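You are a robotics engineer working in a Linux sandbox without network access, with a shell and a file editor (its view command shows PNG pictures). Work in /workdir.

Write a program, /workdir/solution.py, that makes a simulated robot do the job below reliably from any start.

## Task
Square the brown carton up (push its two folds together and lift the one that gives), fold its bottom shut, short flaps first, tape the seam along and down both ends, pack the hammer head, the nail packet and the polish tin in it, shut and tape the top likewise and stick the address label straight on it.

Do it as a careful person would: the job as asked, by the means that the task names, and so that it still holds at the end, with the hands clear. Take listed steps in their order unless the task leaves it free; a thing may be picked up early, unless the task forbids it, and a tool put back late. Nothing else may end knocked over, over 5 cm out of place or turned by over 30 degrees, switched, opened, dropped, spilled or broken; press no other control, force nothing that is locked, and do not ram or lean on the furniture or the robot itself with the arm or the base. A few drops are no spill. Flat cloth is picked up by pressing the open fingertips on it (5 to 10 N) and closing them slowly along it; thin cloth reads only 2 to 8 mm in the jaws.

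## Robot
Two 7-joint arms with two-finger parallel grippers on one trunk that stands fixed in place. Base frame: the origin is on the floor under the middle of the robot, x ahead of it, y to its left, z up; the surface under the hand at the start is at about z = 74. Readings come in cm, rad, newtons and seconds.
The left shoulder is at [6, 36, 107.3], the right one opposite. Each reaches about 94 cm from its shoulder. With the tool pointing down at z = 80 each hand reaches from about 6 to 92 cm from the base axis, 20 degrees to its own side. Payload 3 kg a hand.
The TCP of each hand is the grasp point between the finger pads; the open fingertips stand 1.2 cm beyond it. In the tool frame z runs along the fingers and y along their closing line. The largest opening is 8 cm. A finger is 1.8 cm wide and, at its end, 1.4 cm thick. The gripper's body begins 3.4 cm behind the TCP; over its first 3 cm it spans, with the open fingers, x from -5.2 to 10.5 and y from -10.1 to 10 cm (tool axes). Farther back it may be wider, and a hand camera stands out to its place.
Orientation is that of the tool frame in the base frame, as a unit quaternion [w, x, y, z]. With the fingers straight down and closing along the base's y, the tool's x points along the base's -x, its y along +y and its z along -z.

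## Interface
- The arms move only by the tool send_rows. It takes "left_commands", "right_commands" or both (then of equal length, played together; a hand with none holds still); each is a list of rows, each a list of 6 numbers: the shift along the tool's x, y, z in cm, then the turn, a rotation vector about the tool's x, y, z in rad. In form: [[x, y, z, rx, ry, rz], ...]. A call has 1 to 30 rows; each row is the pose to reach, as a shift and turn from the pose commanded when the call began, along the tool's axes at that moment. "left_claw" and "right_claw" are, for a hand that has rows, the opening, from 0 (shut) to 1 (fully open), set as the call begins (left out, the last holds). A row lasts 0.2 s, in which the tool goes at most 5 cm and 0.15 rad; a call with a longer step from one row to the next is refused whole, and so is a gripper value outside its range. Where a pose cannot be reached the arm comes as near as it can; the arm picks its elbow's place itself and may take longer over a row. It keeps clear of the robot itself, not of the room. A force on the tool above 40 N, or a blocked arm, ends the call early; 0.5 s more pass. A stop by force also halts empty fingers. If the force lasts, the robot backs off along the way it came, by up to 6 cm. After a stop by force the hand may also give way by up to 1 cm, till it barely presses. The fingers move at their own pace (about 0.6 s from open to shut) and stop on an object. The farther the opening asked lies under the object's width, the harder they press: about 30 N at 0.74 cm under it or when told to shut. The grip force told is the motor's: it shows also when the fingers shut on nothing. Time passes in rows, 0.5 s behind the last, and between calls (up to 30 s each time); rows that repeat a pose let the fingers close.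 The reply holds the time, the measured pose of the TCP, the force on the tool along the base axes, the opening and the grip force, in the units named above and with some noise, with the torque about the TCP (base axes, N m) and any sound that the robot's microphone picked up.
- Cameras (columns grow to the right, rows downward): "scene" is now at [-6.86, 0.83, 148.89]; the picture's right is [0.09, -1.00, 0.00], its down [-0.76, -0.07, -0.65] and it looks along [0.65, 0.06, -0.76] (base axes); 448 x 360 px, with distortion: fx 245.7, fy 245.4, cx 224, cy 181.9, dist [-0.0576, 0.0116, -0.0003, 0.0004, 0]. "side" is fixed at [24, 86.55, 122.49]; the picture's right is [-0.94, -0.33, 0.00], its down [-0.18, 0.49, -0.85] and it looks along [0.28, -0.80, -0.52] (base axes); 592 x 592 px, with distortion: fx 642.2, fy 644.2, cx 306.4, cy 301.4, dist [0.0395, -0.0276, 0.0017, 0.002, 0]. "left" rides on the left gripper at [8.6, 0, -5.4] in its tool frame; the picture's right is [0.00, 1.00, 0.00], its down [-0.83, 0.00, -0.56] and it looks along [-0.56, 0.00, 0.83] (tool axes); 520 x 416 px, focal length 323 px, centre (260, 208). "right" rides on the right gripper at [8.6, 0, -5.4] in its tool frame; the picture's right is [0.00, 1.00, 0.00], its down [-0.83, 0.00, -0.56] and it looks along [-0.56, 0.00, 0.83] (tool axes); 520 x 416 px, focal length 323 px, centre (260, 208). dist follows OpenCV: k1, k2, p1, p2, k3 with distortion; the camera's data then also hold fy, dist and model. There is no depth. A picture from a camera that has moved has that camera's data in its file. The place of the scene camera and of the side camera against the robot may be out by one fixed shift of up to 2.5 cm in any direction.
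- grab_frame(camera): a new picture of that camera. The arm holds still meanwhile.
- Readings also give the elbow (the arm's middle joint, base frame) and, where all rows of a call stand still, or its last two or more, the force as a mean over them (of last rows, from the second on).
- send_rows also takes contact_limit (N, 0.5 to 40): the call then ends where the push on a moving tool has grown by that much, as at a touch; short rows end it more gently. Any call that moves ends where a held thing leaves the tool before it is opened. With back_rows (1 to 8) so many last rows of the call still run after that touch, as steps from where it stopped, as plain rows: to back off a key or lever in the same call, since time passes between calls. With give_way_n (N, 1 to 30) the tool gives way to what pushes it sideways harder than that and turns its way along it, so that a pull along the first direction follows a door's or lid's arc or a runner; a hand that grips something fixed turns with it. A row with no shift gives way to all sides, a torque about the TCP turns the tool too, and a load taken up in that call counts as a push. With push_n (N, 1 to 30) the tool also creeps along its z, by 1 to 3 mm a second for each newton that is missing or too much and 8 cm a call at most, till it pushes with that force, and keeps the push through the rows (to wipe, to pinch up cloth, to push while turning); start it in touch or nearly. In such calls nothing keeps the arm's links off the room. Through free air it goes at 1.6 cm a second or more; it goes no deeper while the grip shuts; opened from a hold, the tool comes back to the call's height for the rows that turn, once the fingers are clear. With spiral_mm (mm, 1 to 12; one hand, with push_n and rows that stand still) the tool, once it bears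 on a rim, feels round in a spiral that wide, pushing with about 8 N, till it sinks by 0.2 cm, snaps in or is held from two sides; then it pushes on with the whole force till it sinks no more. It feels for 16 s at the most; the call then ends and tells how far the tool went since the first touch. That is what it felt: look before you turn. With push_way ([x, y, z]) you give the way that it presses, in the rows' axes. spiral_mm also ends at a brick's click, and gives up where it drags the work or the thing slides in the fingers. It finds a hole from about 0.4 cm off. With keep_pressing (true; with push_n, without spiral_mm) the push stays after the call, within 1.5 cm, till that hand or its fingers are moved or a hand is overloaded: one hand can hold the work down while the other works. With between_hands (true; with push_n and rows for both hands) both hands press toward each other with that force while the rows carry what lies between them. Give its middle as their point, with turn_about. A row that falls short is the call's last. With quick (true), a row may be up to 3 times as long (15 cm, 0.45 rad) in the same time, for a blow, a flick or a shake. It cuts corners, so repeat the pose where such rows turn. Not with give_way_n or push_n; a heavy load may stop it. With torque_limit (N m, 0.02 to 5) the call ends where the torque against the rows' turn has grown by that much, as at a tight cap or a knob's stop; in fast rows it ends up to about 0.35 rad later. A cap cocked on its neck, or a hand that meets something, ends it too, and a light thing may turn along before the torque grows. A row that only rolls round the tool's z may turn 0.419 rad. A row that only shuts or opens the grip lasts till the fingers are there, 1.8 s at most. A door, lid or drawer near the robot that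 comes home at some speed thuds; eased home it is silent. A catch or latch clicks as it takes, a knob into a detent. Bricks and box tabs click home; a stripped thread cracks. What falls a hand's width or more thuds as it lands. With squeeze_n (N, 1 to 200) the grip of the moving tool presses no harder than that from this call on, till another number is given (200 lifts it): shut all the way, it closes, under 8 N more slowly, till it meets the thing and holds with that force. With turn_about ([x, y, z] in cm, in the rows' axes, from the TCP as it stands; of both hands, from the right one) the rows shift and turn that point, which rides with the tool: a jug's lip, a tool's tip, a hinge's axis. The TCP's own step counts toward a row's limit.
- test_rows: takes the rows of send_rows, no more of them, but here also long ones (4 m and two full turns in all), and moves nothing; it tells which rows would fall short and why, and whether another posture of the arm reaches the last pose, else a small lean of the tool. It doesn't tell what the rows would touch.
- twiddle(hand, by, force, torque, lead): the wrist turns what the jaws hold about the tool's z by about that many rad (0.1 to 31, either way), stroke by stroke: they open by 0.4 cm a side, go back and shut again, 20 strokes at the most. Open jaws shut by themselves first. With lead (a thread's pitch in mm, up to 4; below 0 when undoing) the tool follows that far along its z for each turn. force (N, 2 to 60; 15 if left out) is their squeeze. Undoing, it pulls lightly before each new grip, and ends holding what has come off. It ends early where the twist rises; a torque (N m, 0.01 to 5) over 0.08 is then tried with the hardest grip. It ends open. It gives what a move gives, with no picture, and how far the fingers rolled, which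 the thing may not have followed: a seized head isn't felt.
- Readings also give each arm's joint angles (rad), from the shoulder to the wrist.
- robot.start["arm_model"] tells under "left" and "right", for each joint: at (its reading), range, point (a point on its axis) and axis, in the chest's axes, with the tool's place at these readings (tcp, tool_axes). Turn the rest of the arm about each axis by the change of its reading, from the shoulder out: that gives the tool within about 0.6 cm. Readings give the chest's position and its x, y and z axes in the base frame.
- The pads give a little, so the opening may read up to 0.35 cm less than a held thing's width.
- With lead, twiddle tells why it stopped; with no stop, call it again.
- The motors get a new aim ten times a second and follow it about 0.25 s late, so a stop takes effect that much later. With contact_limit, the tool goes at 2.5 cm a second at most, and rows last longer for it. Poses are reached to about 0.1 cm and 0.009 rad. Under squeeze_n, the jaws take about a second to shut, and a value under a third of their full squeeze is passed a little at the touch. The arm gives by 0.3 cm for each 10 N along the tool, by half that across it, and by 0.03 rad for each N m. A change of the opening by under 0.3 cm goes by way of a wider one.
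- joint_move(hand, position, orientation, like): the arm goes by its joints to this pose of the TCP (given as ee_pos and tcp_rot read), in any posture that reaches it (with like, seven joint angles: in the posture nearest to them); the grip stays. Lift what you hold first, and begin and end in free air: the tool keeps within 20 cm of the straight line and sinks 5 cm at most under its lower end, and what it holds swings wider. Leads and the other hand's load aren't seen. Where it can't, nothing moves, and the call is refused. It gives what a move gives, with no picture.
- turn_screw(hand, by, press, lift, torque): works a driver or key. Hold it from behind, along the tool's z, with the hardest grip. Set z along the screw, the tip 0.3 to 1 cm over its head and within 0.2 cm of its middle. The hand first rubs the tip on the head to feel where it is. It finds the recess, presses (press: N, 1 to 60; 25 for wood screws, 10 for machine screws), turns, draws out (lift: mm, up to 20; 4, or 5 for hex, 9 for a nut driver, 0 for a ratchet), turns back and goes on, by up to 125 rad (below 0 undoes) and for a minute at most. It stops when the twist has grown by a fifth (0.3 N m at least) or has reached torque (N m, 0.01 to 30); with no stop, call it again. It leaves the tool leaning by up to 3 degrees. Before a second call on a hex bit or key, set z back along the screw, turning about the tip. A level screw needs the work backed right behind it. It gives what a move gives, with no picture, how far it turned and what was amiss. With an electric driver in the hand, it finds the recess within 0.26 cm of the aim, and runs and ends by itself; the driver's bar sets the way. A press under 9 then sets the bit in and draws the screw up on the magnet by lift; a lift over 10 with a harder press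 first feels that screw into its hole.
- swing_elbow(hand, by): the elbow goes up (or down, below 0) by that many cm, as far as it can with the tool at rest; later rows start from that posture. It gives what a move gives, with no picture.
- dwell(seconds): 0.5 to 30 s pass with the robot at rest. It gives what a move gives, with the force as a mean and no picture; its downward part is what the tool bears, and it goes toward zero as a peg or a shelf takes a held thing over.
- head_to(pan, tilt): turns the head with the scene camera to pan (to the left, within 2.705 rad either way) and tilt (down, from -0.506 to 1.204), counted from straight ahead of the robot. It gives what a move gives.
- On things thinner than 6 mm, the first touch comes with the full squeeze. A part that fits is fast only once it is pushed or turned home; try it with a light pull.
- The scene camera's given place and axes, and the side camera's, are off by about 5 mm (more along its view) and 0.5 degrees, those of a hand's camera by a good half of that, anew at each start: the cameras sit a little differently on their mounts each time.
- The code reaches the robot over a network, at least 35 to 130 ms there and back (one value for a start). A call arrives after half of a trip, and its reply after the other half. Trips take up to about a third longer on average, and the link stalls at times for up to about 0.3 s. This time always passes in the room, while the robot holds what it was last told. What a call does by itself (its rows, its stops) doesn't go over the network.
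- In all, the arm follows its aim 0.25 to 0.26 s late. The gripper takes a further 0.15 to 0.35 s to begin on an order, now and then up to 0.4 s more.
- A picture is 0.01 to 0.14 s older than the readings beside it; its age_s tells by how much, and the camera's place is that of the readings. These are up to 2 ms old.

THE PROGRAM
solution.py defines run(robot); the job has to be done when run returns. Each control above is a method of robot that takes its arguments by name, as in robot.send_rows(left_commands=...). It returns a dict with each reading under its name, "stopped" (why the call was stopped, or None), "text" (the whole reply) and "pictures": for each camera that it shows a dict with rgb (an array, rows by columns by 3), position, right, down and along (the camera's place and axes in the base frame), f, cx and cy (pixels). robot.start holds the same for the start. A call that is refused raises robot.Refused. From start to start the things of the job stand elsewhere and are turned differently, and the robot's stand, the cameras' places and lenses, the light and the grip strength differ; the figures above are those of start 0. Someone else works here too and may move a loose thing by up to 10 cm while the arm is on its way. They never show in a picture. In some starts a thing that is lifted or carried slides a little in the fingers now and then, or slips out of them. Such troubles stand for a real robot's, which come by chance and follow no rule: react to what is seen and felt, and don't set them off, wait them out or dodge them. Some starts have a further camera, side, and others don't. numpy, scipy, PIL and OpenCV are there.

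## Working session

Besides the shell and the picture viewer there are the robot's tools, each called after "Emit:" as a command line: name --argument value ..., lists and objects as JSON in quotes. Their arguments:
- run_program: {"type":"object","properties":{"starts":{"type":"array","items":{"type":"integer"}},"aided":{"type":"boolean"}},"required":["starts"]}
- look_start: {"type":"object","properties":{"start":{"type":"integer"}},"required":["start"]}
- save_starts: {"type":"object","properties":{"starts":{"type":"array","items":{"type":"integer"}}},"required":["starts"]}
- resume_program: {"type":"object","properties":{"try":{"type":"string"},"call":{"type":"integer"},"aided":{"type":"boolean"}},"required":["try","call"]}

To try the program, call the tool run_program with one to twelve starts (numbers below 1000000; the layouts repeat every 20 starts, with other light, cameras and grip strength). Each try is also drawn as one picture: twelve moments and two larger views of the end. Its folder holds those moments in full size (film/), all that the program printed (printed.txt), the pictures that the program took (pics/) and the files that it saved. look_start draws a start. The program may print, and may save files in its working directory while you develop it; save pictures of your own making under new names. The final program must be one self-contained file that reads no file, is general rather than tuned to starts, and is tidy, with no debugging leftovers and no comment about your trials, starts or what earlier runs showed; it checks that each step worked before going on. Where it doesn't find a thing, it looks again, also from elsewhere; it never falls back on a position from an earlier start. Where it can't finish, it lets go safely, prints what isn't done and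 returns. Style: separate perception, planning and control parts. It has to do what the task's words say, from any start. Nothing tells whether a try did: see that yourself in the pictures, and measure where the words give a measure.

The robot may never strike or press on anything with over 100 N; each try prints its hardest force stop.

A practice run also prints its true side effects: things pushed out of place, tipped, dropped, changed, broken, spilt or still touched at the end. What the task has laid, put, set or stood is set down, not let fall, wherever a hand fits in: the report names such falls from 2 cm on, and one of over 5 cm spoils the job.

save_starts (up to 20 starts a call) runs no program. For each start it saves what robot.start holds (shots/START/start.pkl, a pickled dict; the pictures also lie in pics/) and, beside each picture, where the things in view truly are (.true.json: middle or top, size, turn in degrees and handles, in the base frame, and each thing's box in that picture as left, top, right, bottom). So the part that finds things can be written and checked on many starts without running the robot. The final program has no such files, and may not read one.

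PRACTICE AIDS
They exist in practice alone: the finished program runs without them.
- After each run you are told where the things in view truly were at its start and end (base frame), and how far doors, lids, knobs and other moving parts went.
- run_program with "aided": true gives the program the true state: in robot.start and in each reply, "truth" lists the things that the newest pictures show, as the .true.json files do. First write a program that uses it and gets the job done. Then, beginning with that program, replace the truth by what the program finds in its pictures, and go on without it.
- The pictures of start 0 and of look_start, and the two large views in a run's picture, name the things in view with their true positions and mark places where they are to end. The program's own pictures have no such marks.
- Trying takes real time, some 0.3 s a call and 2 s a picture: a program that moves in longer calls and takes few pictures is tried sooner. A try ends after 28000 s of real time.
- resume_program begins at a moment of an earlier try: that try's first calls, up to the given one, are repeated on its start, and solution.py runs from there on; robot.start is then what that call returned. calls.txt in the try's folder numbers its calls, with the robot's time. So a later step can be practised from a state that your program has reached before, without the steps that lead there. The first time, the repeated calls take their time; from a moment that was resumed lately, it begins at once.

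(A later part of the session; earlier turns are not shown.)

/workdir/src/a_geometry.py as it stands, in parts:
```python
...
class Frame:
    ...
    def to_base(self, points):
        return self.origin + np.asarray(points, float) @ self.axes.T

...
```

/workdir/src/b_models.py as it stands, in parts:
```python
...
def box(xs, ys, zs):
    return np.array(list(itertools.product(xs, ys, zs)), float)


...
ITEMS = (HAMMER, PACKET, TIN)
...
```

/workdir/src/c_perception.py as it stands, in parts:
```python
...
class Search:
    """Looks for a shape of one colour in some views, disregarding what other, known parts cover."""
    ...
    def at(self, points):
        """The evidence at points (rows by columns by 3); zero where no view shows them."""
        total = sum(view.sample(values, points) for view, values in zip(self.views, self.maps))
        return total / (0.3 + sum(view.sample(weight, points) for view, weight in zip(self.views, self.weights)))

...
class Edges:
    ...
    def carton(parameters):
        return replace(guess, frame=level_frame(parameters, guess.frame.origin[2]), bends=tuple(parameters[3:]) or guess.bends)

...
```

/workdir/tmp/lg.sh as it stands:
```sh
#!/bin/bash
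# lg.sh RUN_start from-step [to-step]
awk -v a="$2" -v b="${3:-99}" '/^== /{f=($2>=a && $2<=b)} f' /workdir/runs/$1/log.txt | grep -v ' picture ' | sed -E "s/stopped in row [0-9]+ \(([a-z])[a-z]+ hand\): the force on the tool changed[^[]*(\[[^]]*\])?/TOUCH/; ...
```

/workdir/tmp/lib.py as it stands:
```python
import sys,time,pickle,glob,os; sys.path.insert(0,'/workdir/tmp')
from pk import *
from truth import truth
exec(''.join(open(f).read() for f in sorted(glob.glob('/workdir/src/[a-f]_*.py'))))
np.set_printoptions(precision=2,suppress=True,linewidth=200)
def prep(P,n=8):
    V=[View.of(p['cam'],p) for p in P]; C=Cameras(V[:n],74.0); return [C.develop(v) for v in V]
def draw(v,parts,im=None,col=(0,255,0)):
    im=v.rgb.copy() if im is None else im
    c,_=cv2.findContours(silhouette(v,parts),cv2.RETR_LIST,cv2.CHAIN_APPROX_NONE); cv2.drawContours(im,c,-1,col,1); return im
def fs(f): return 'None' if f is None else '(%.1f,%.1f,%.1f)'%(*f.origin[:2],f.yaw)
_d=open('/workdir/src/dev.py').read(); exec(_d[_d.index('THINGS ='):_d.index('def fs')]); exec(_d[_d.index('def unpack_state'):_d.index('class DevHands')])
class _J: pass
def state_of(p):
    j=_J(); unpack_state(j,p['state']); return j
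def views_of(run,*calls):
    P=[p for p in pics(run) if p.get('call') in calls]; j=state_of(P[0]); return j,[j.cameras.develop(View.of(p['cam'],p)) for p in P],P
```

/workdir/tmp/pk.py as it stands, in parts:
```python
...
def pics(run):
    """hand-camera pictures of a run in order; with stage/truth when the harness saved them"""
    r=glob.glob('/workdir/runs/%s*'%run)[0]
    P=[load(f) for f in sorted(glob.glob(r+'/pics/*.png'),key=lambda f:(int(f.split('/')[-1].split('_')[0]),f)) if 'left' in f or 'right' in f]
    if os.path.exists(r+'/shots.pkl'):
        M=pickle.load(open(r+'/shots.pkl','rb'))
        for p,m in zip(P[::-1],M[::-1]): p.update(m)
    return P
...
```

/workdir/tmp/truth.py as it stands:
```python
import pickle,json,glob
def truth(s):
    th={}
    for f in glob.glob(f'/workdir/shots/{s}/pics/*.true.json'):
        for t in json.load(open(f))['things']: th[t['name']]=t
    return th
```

View /workdir/tmp/m.png

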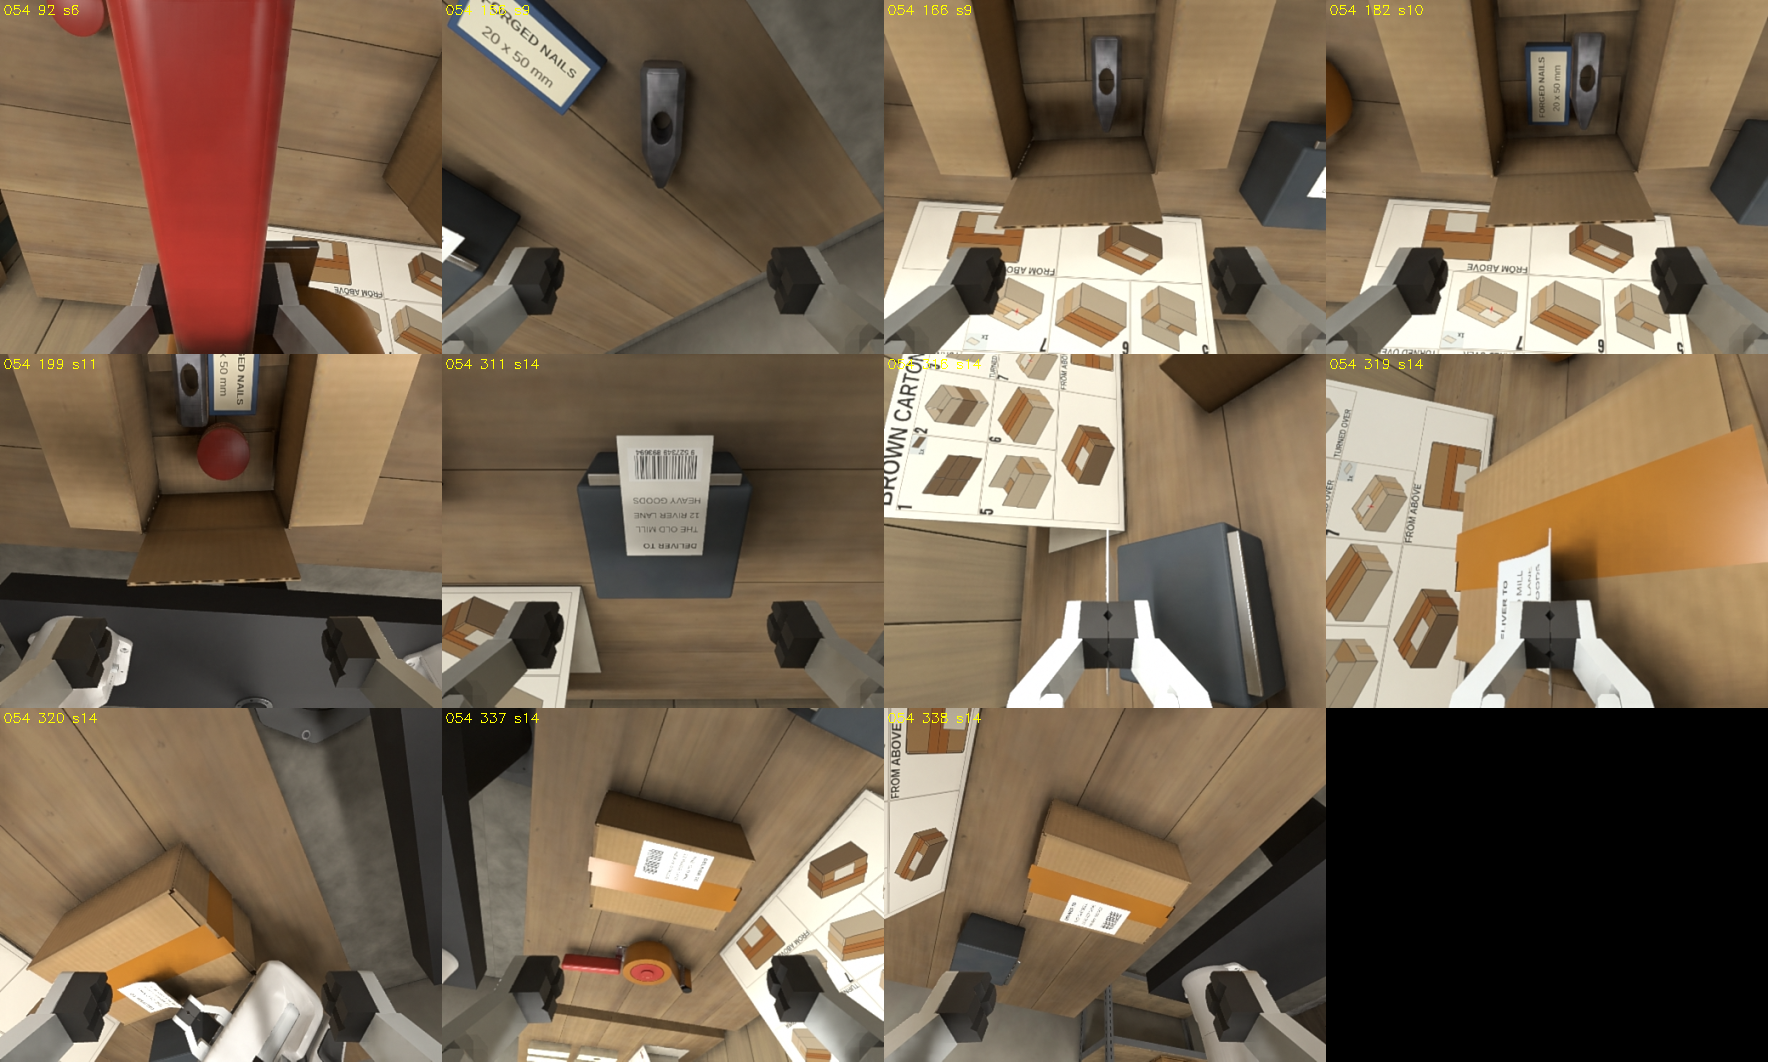

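View /workdir/runs/054_start21/film.png

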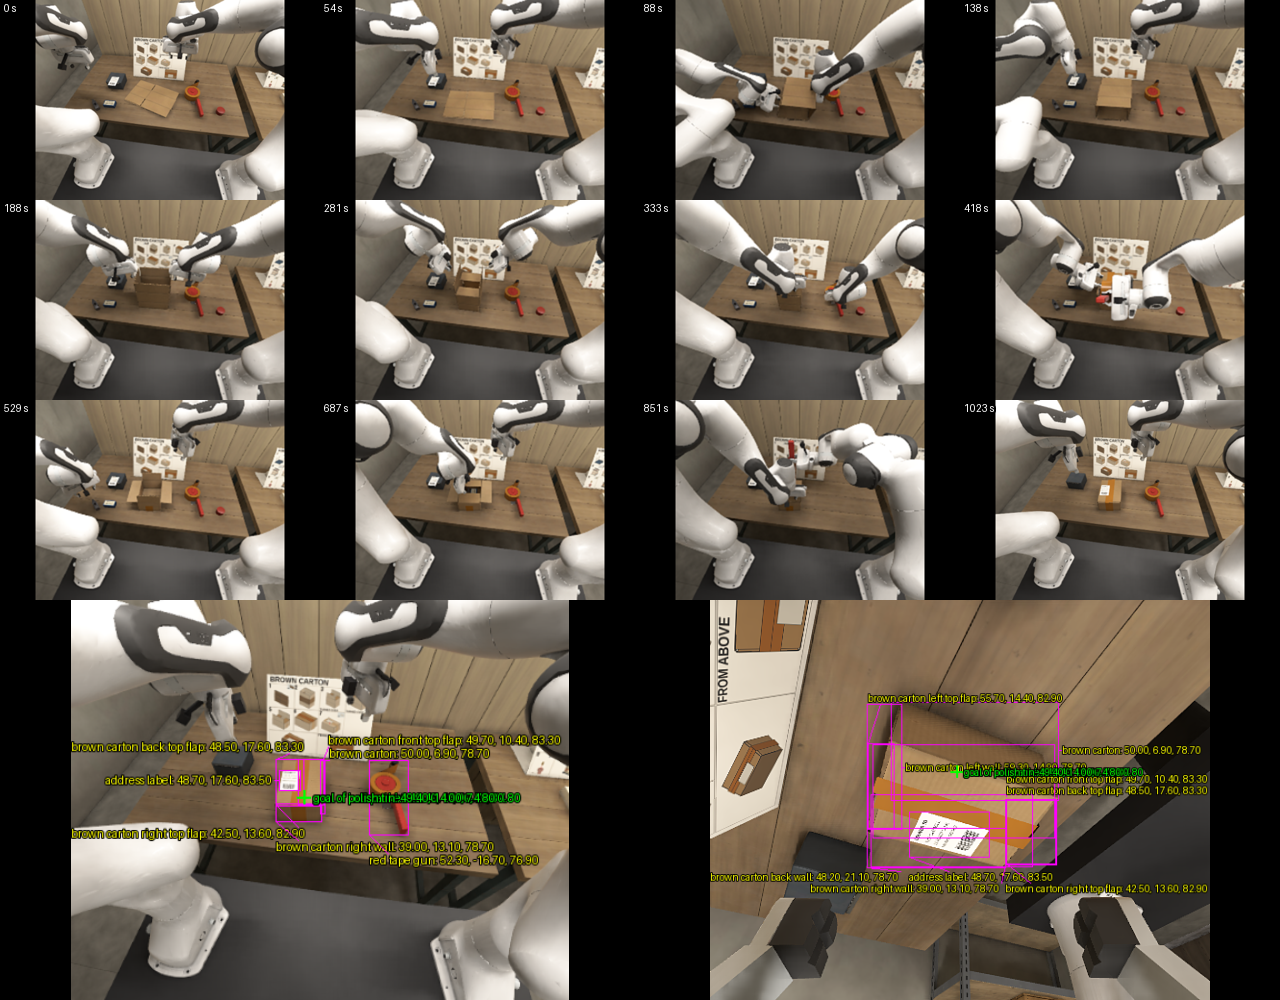

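```bash
cd /workdir && W=190 tmp/lg.sh 054_start29 6 6 | sed -E 's/ s6 / /; s/L\[[^]]*\] F\[[^]]*\] T[0-9.]+ w6\.[0-9]+ R/R/' | grep -v near | awk '$1>=108 && $1<=188 && ($1<=146 || $1>=172)' | cut -c1-90
```

```text
108 R[-3.5 -31.4 19.4] F[0.5 0.8 0.9] T0.01 w8.01 
110 R[-3.5 -31.5 6.8] F[0.1 0.4 -1.2] T0.04 w4.79 
111 c R[-3.4 -31.3 2.4] F[-0.5 -0.2 -0.3] T0.02 w4.79 
112 R[-3.4 -31.3 2.3] F[-1. -0.8 2.4] T0.22 w2.23 
113 R[-3.5 -31.4 28.7] F[0.4 0.9 -3.2] T0.28 w2.23 
115 R[17. -0.1 29.3] F[0.5 -0.4 -4. ] T0.08 w2.23 
116 c R[15.6 -0.3 29.4] F[2.7 0.2 -3.8] T0.35 w2.23 TOUCH
117 R[15.1 0.1 29.5] F[4.9 -0.7 -4.4] T0.76 w2.22 
118 R[15. 0.1 30.6] F[3. -0.1 -4.1] T0.73 w2.21 ['rip']
119 R[14.8 0.1 30.7] F[4.8 -0.1 -3.9] T0.79 w2.23 
120 R[14.8 0. 32. ] F[4.1 -0.1 -4.1] T0.72 w2.25 
121 R[14.6 -0. 32.1] F[5. 0.6 -4.3] T0.78 w2.26 
122 R[11.9 0. 33.8] F[5.9 -0.1 -4.7] T0.76 w2.29 ['rip']
123 R[11.8 0.1 36.1] F[-0.1 -0.4 -4.9] T0.11 w2.22 
124 R[11.5 0.2 36. ] F[-0.1 -0.7 2.6] T0.18 w2.22 ['rip']
125 p R[11.4 0.2 36. ] F[0.4 0.2 2.8] T0.21 w2.22 
126 p R[9.3 0.3 36. ] F[0.6 0.8 2.8] T0.13 w2.22 ['rip']
127 p R[6.8 0.2 36. ] F[-0.4 0.3 0.2] T0.14 w2.22 ['rip']
128 L[-0. 6.2 17.9] F[0.3 0.5 0. ] T0.06 w6.35 
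129 p L[0. 6.2 17.7] F[-3.4 0.7 17.3] T0.15 w6.35 
130 p R[-5.9 0.2 35.8] F[1.5 0.7 2.9] T0.20 w2.22 ['rip, rip, rip, rip, rip']
131 p R[-20.2 0.2 32. ] F[-0.4 1. 3. ] T0.58 w2.22 ['rip, rip, rip, rip']
132 p R[-20.1 0.1 32. ] F[-0.8 -0.5 2. ] T0.30 w2.22 
133 R[-27.7 0. 25.3] F[0.4 -0.5 -4.1] T0.29 w2.22 ['rip']
134 R[-27.7 0. 25.3] F[-0.6 -0.4 -3.3] T0.27 w2.22 
135 c R[-27.1 0.1 25.3] F[-1.5 0.1 -3.7] T0.36 w2.22 TOUCH
136 R[-27. 0. 25.] F[-5.4 0.3 -3.9] T0.70 w2.22 
137 R[-27. 0.1 25.6] F[-2.7 -0.1 -4.4] T0.67 w2.22 
138 R[-26.9 0.1 25.7] F[-5.5 0.4 -3.5] T0.78 w2.22 
139 R[-26.8 0.2 23.6] F[-5.3 -0.3 -3.5] T0.75 w2.22 ['rip']
140 R[-26.8 0.1 22. ] F[-5.6 0.6 -3.3] T0.83 w2.22 ['rip']
141 R[-24.1 -0. 25.9] F[-1.7 0. -5.2] T0.62 w2.23 
142 R[-21.8 0.1 27.9] F[0.1 -0.1 -4.1] T0.26 w2.23 
143 R[-20.8 0. 28.6] F[-0.1 -0.1 -5. ] T0.27 w2.23 
144 R[-20. 0.1 29.1] F[0.1 -0.3 -4.3] T0.23 w2.23 
145 R[-19.3 0. 29.3] F[1. -0.1 -4. ] T0.22 w2.23 
146 R[-18.5 0. 29.7] F[-0. -0.2 -4.3] T0.19 w2.23 
172 p R[9.3 -0. 35.8] F[0.7 0.4 2.5] T0.15 w2.22 ['rip']
173 p R[6.9 -0.1 35.8] F[1.4 0. 4.9] T0.18 w2.22 ['rip']
174 p R[-5.9 -0.1 35.6] F[0.7 -0.7 4.1] T0.22 w2.22 ['rip, rip, rip, rip, rip']
175 p R[-20.2 -0.2 31.9] F[1. -0.2 2.4] T0.57 w2.22 ['rip, rip, rip, rip']
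176 p R[-20.2 -0.2 31.9] F[1. 0.3 2.3] T0.55 w2.22 
177 R[-27.7 -0.2 25. ] F[-0. 0.7 -4.7] T0.27 w2.22 
178 R[-27.7 -0.2 25. ] F[-0.3 0.5 -3.3] T0.25 w2.22 
179 c R[-27.2 -0.2 25. ] F[0.2 -0.2 -3.4] T0.30 w2.22 TOUCH
180 R[-27.1 -0. 24.8] F[-3.5 0.3 -3.6] T0.60 w2.22 
181 R[-27. 0. 24.7] F[-5.4 -0.2 -3.3] T0.76 w2.20 
182 R[-26.9 -0. 25.5] F[-4.9 -0.3 -4.6] T0.79 w2.20 
183 R[-27. 0.1 23.6] F[-4.9 -0. -4. ] T0.73 w2.20 ['rip']
184 R[-26.9 0. 21.9] F[-4.5 -0.5 -3.2] T0.74 w2.20 ['rip']
185 R[-24.3 0. 25.9] F[-2.2 0.3 -4.1] T0.60 w2.20 
186 R[-21.8 -0. 27.8] F[-1.9 -1.1 -3.8] T0.58 w2.20 
187 R[-21. -0. 28.4] F[-2.6 -0.1 -4.8] T0.56 w2.20 ['snap']
188 R[0.8 -3.9 38.2] F[0.9 -0.4 -4.7] T0.18 w2.20 
```

```bash
cd /workdir && grep -B4 -A3 "left the tool" runs/050_start5/log.txt | cut -c1-420 | sed -E 's/  +/ /g'; tail -3 runs/050_start5/calls.txt | cut -c1-200
cat > tmp/g3.py <<'EOF'
exec(open('/workdir/tmp/lib.py').read())
for s in (20,21,22,24,26,29):
    run='054_start%d'%s; P=pics(run); o=''
    for st in ('s9','s10','s11'):
        c=[p['call'] for p in P if p.get('stage')==st][-3]
        j,V,Q=views_of(run,c); F=j.carton.frame
        pts=F.to_base(box(np.arange(-9,9.1,.5),np.arange(-6,6.1,.5),(3.5,)).reshape(37,-1,3))
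        o+=st+' '+' '.join('%s=%.0f'%(i.colour,0.25*np.sum(Search(V,i.colour).at(pts)>0.3)) for i in ITEMS)+' | '
    print(s,o)
EOF
python tmp/g3.py
```

```text
 found tape gun (62.4,-11.6,10.2) [([62.4, -11.6], 10.0, 0)]
89 s6 send L[-7.1 1. 17.6] F[-2.8 -0.9 16.5] T0.16 w6.35 R[ 0.3 -31.2 7. ] F[-0.1 -0.3 0.1] T0.06 w4.78 
90 s6 send c L[-7.1 1. 17.6] F[-2.1 0.8 16.9] T0.13 w6.35 R[ 0.5 -30.9 2.6] F[0.6 -0.4 0.1] T0.02 w4.78 
91 s6 send L[-7.1 1. 17.6] F[-1.8 -0.1 18.7] T0.20 w6.35 R[ 0.4 -30.9 2.6] F[-1.2 -0.1 6.1] T0.40 w2.20 
92 s6 send L[-7.1 1. 17.6] F[-1.6 -0.1 18.7] T0.15 w6.35 R[ 0.6 -31. 28.8] F[-0.3 0.3 -0.1] T0.04 w0.00 stopped in row 8 (right hand): the held thing left the tool; the commanded pose is now the measured one ['stopped in row 8 (right hand): the held thing left the tool; the commanded pose is now the measured one']
 TROUBLE a move was stopped (stopped in row 8 (right hand): the held thing left the tool; the commanded pose is now the measured one) ['shut_and_tape', 'shift', 'go', 'move']
90 286.0 s send_rows
91 288.0 s send_rows
92 290.6 s send_rows
20 s9 grey=18 blue=0 red=0 | s10 grey=44 blue=42 red=0 | s11 grey=30 blue=27 red=30 | 
21 s9 grey=18 blue=0 red=0 | s10 grey=48 blue=45 red=1 | s11 grey=35 blue=32 red=28 | 
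22 s9 grey=17 blue=0 red=0 | s10 grey=44 blue=39 red=3 | s11 grey=38 blue=34 red=27 | 
24 s9 grey=18 blue=0 red=0 | s10 grey=48 blue=42 red=2 | s11 grey=30 blue=27 red=27 | 
26 s9 grey=18 blue=0 red=0 | s10 grey=49 blue=46 red=0 | s11 grey=37 blue=34 red=24 | 
29 s9 grey=20 blue=0 red=1 | s10 grey=44 blue=40 red=0 | s11 grey=40 blue=35 red=25 | 
```

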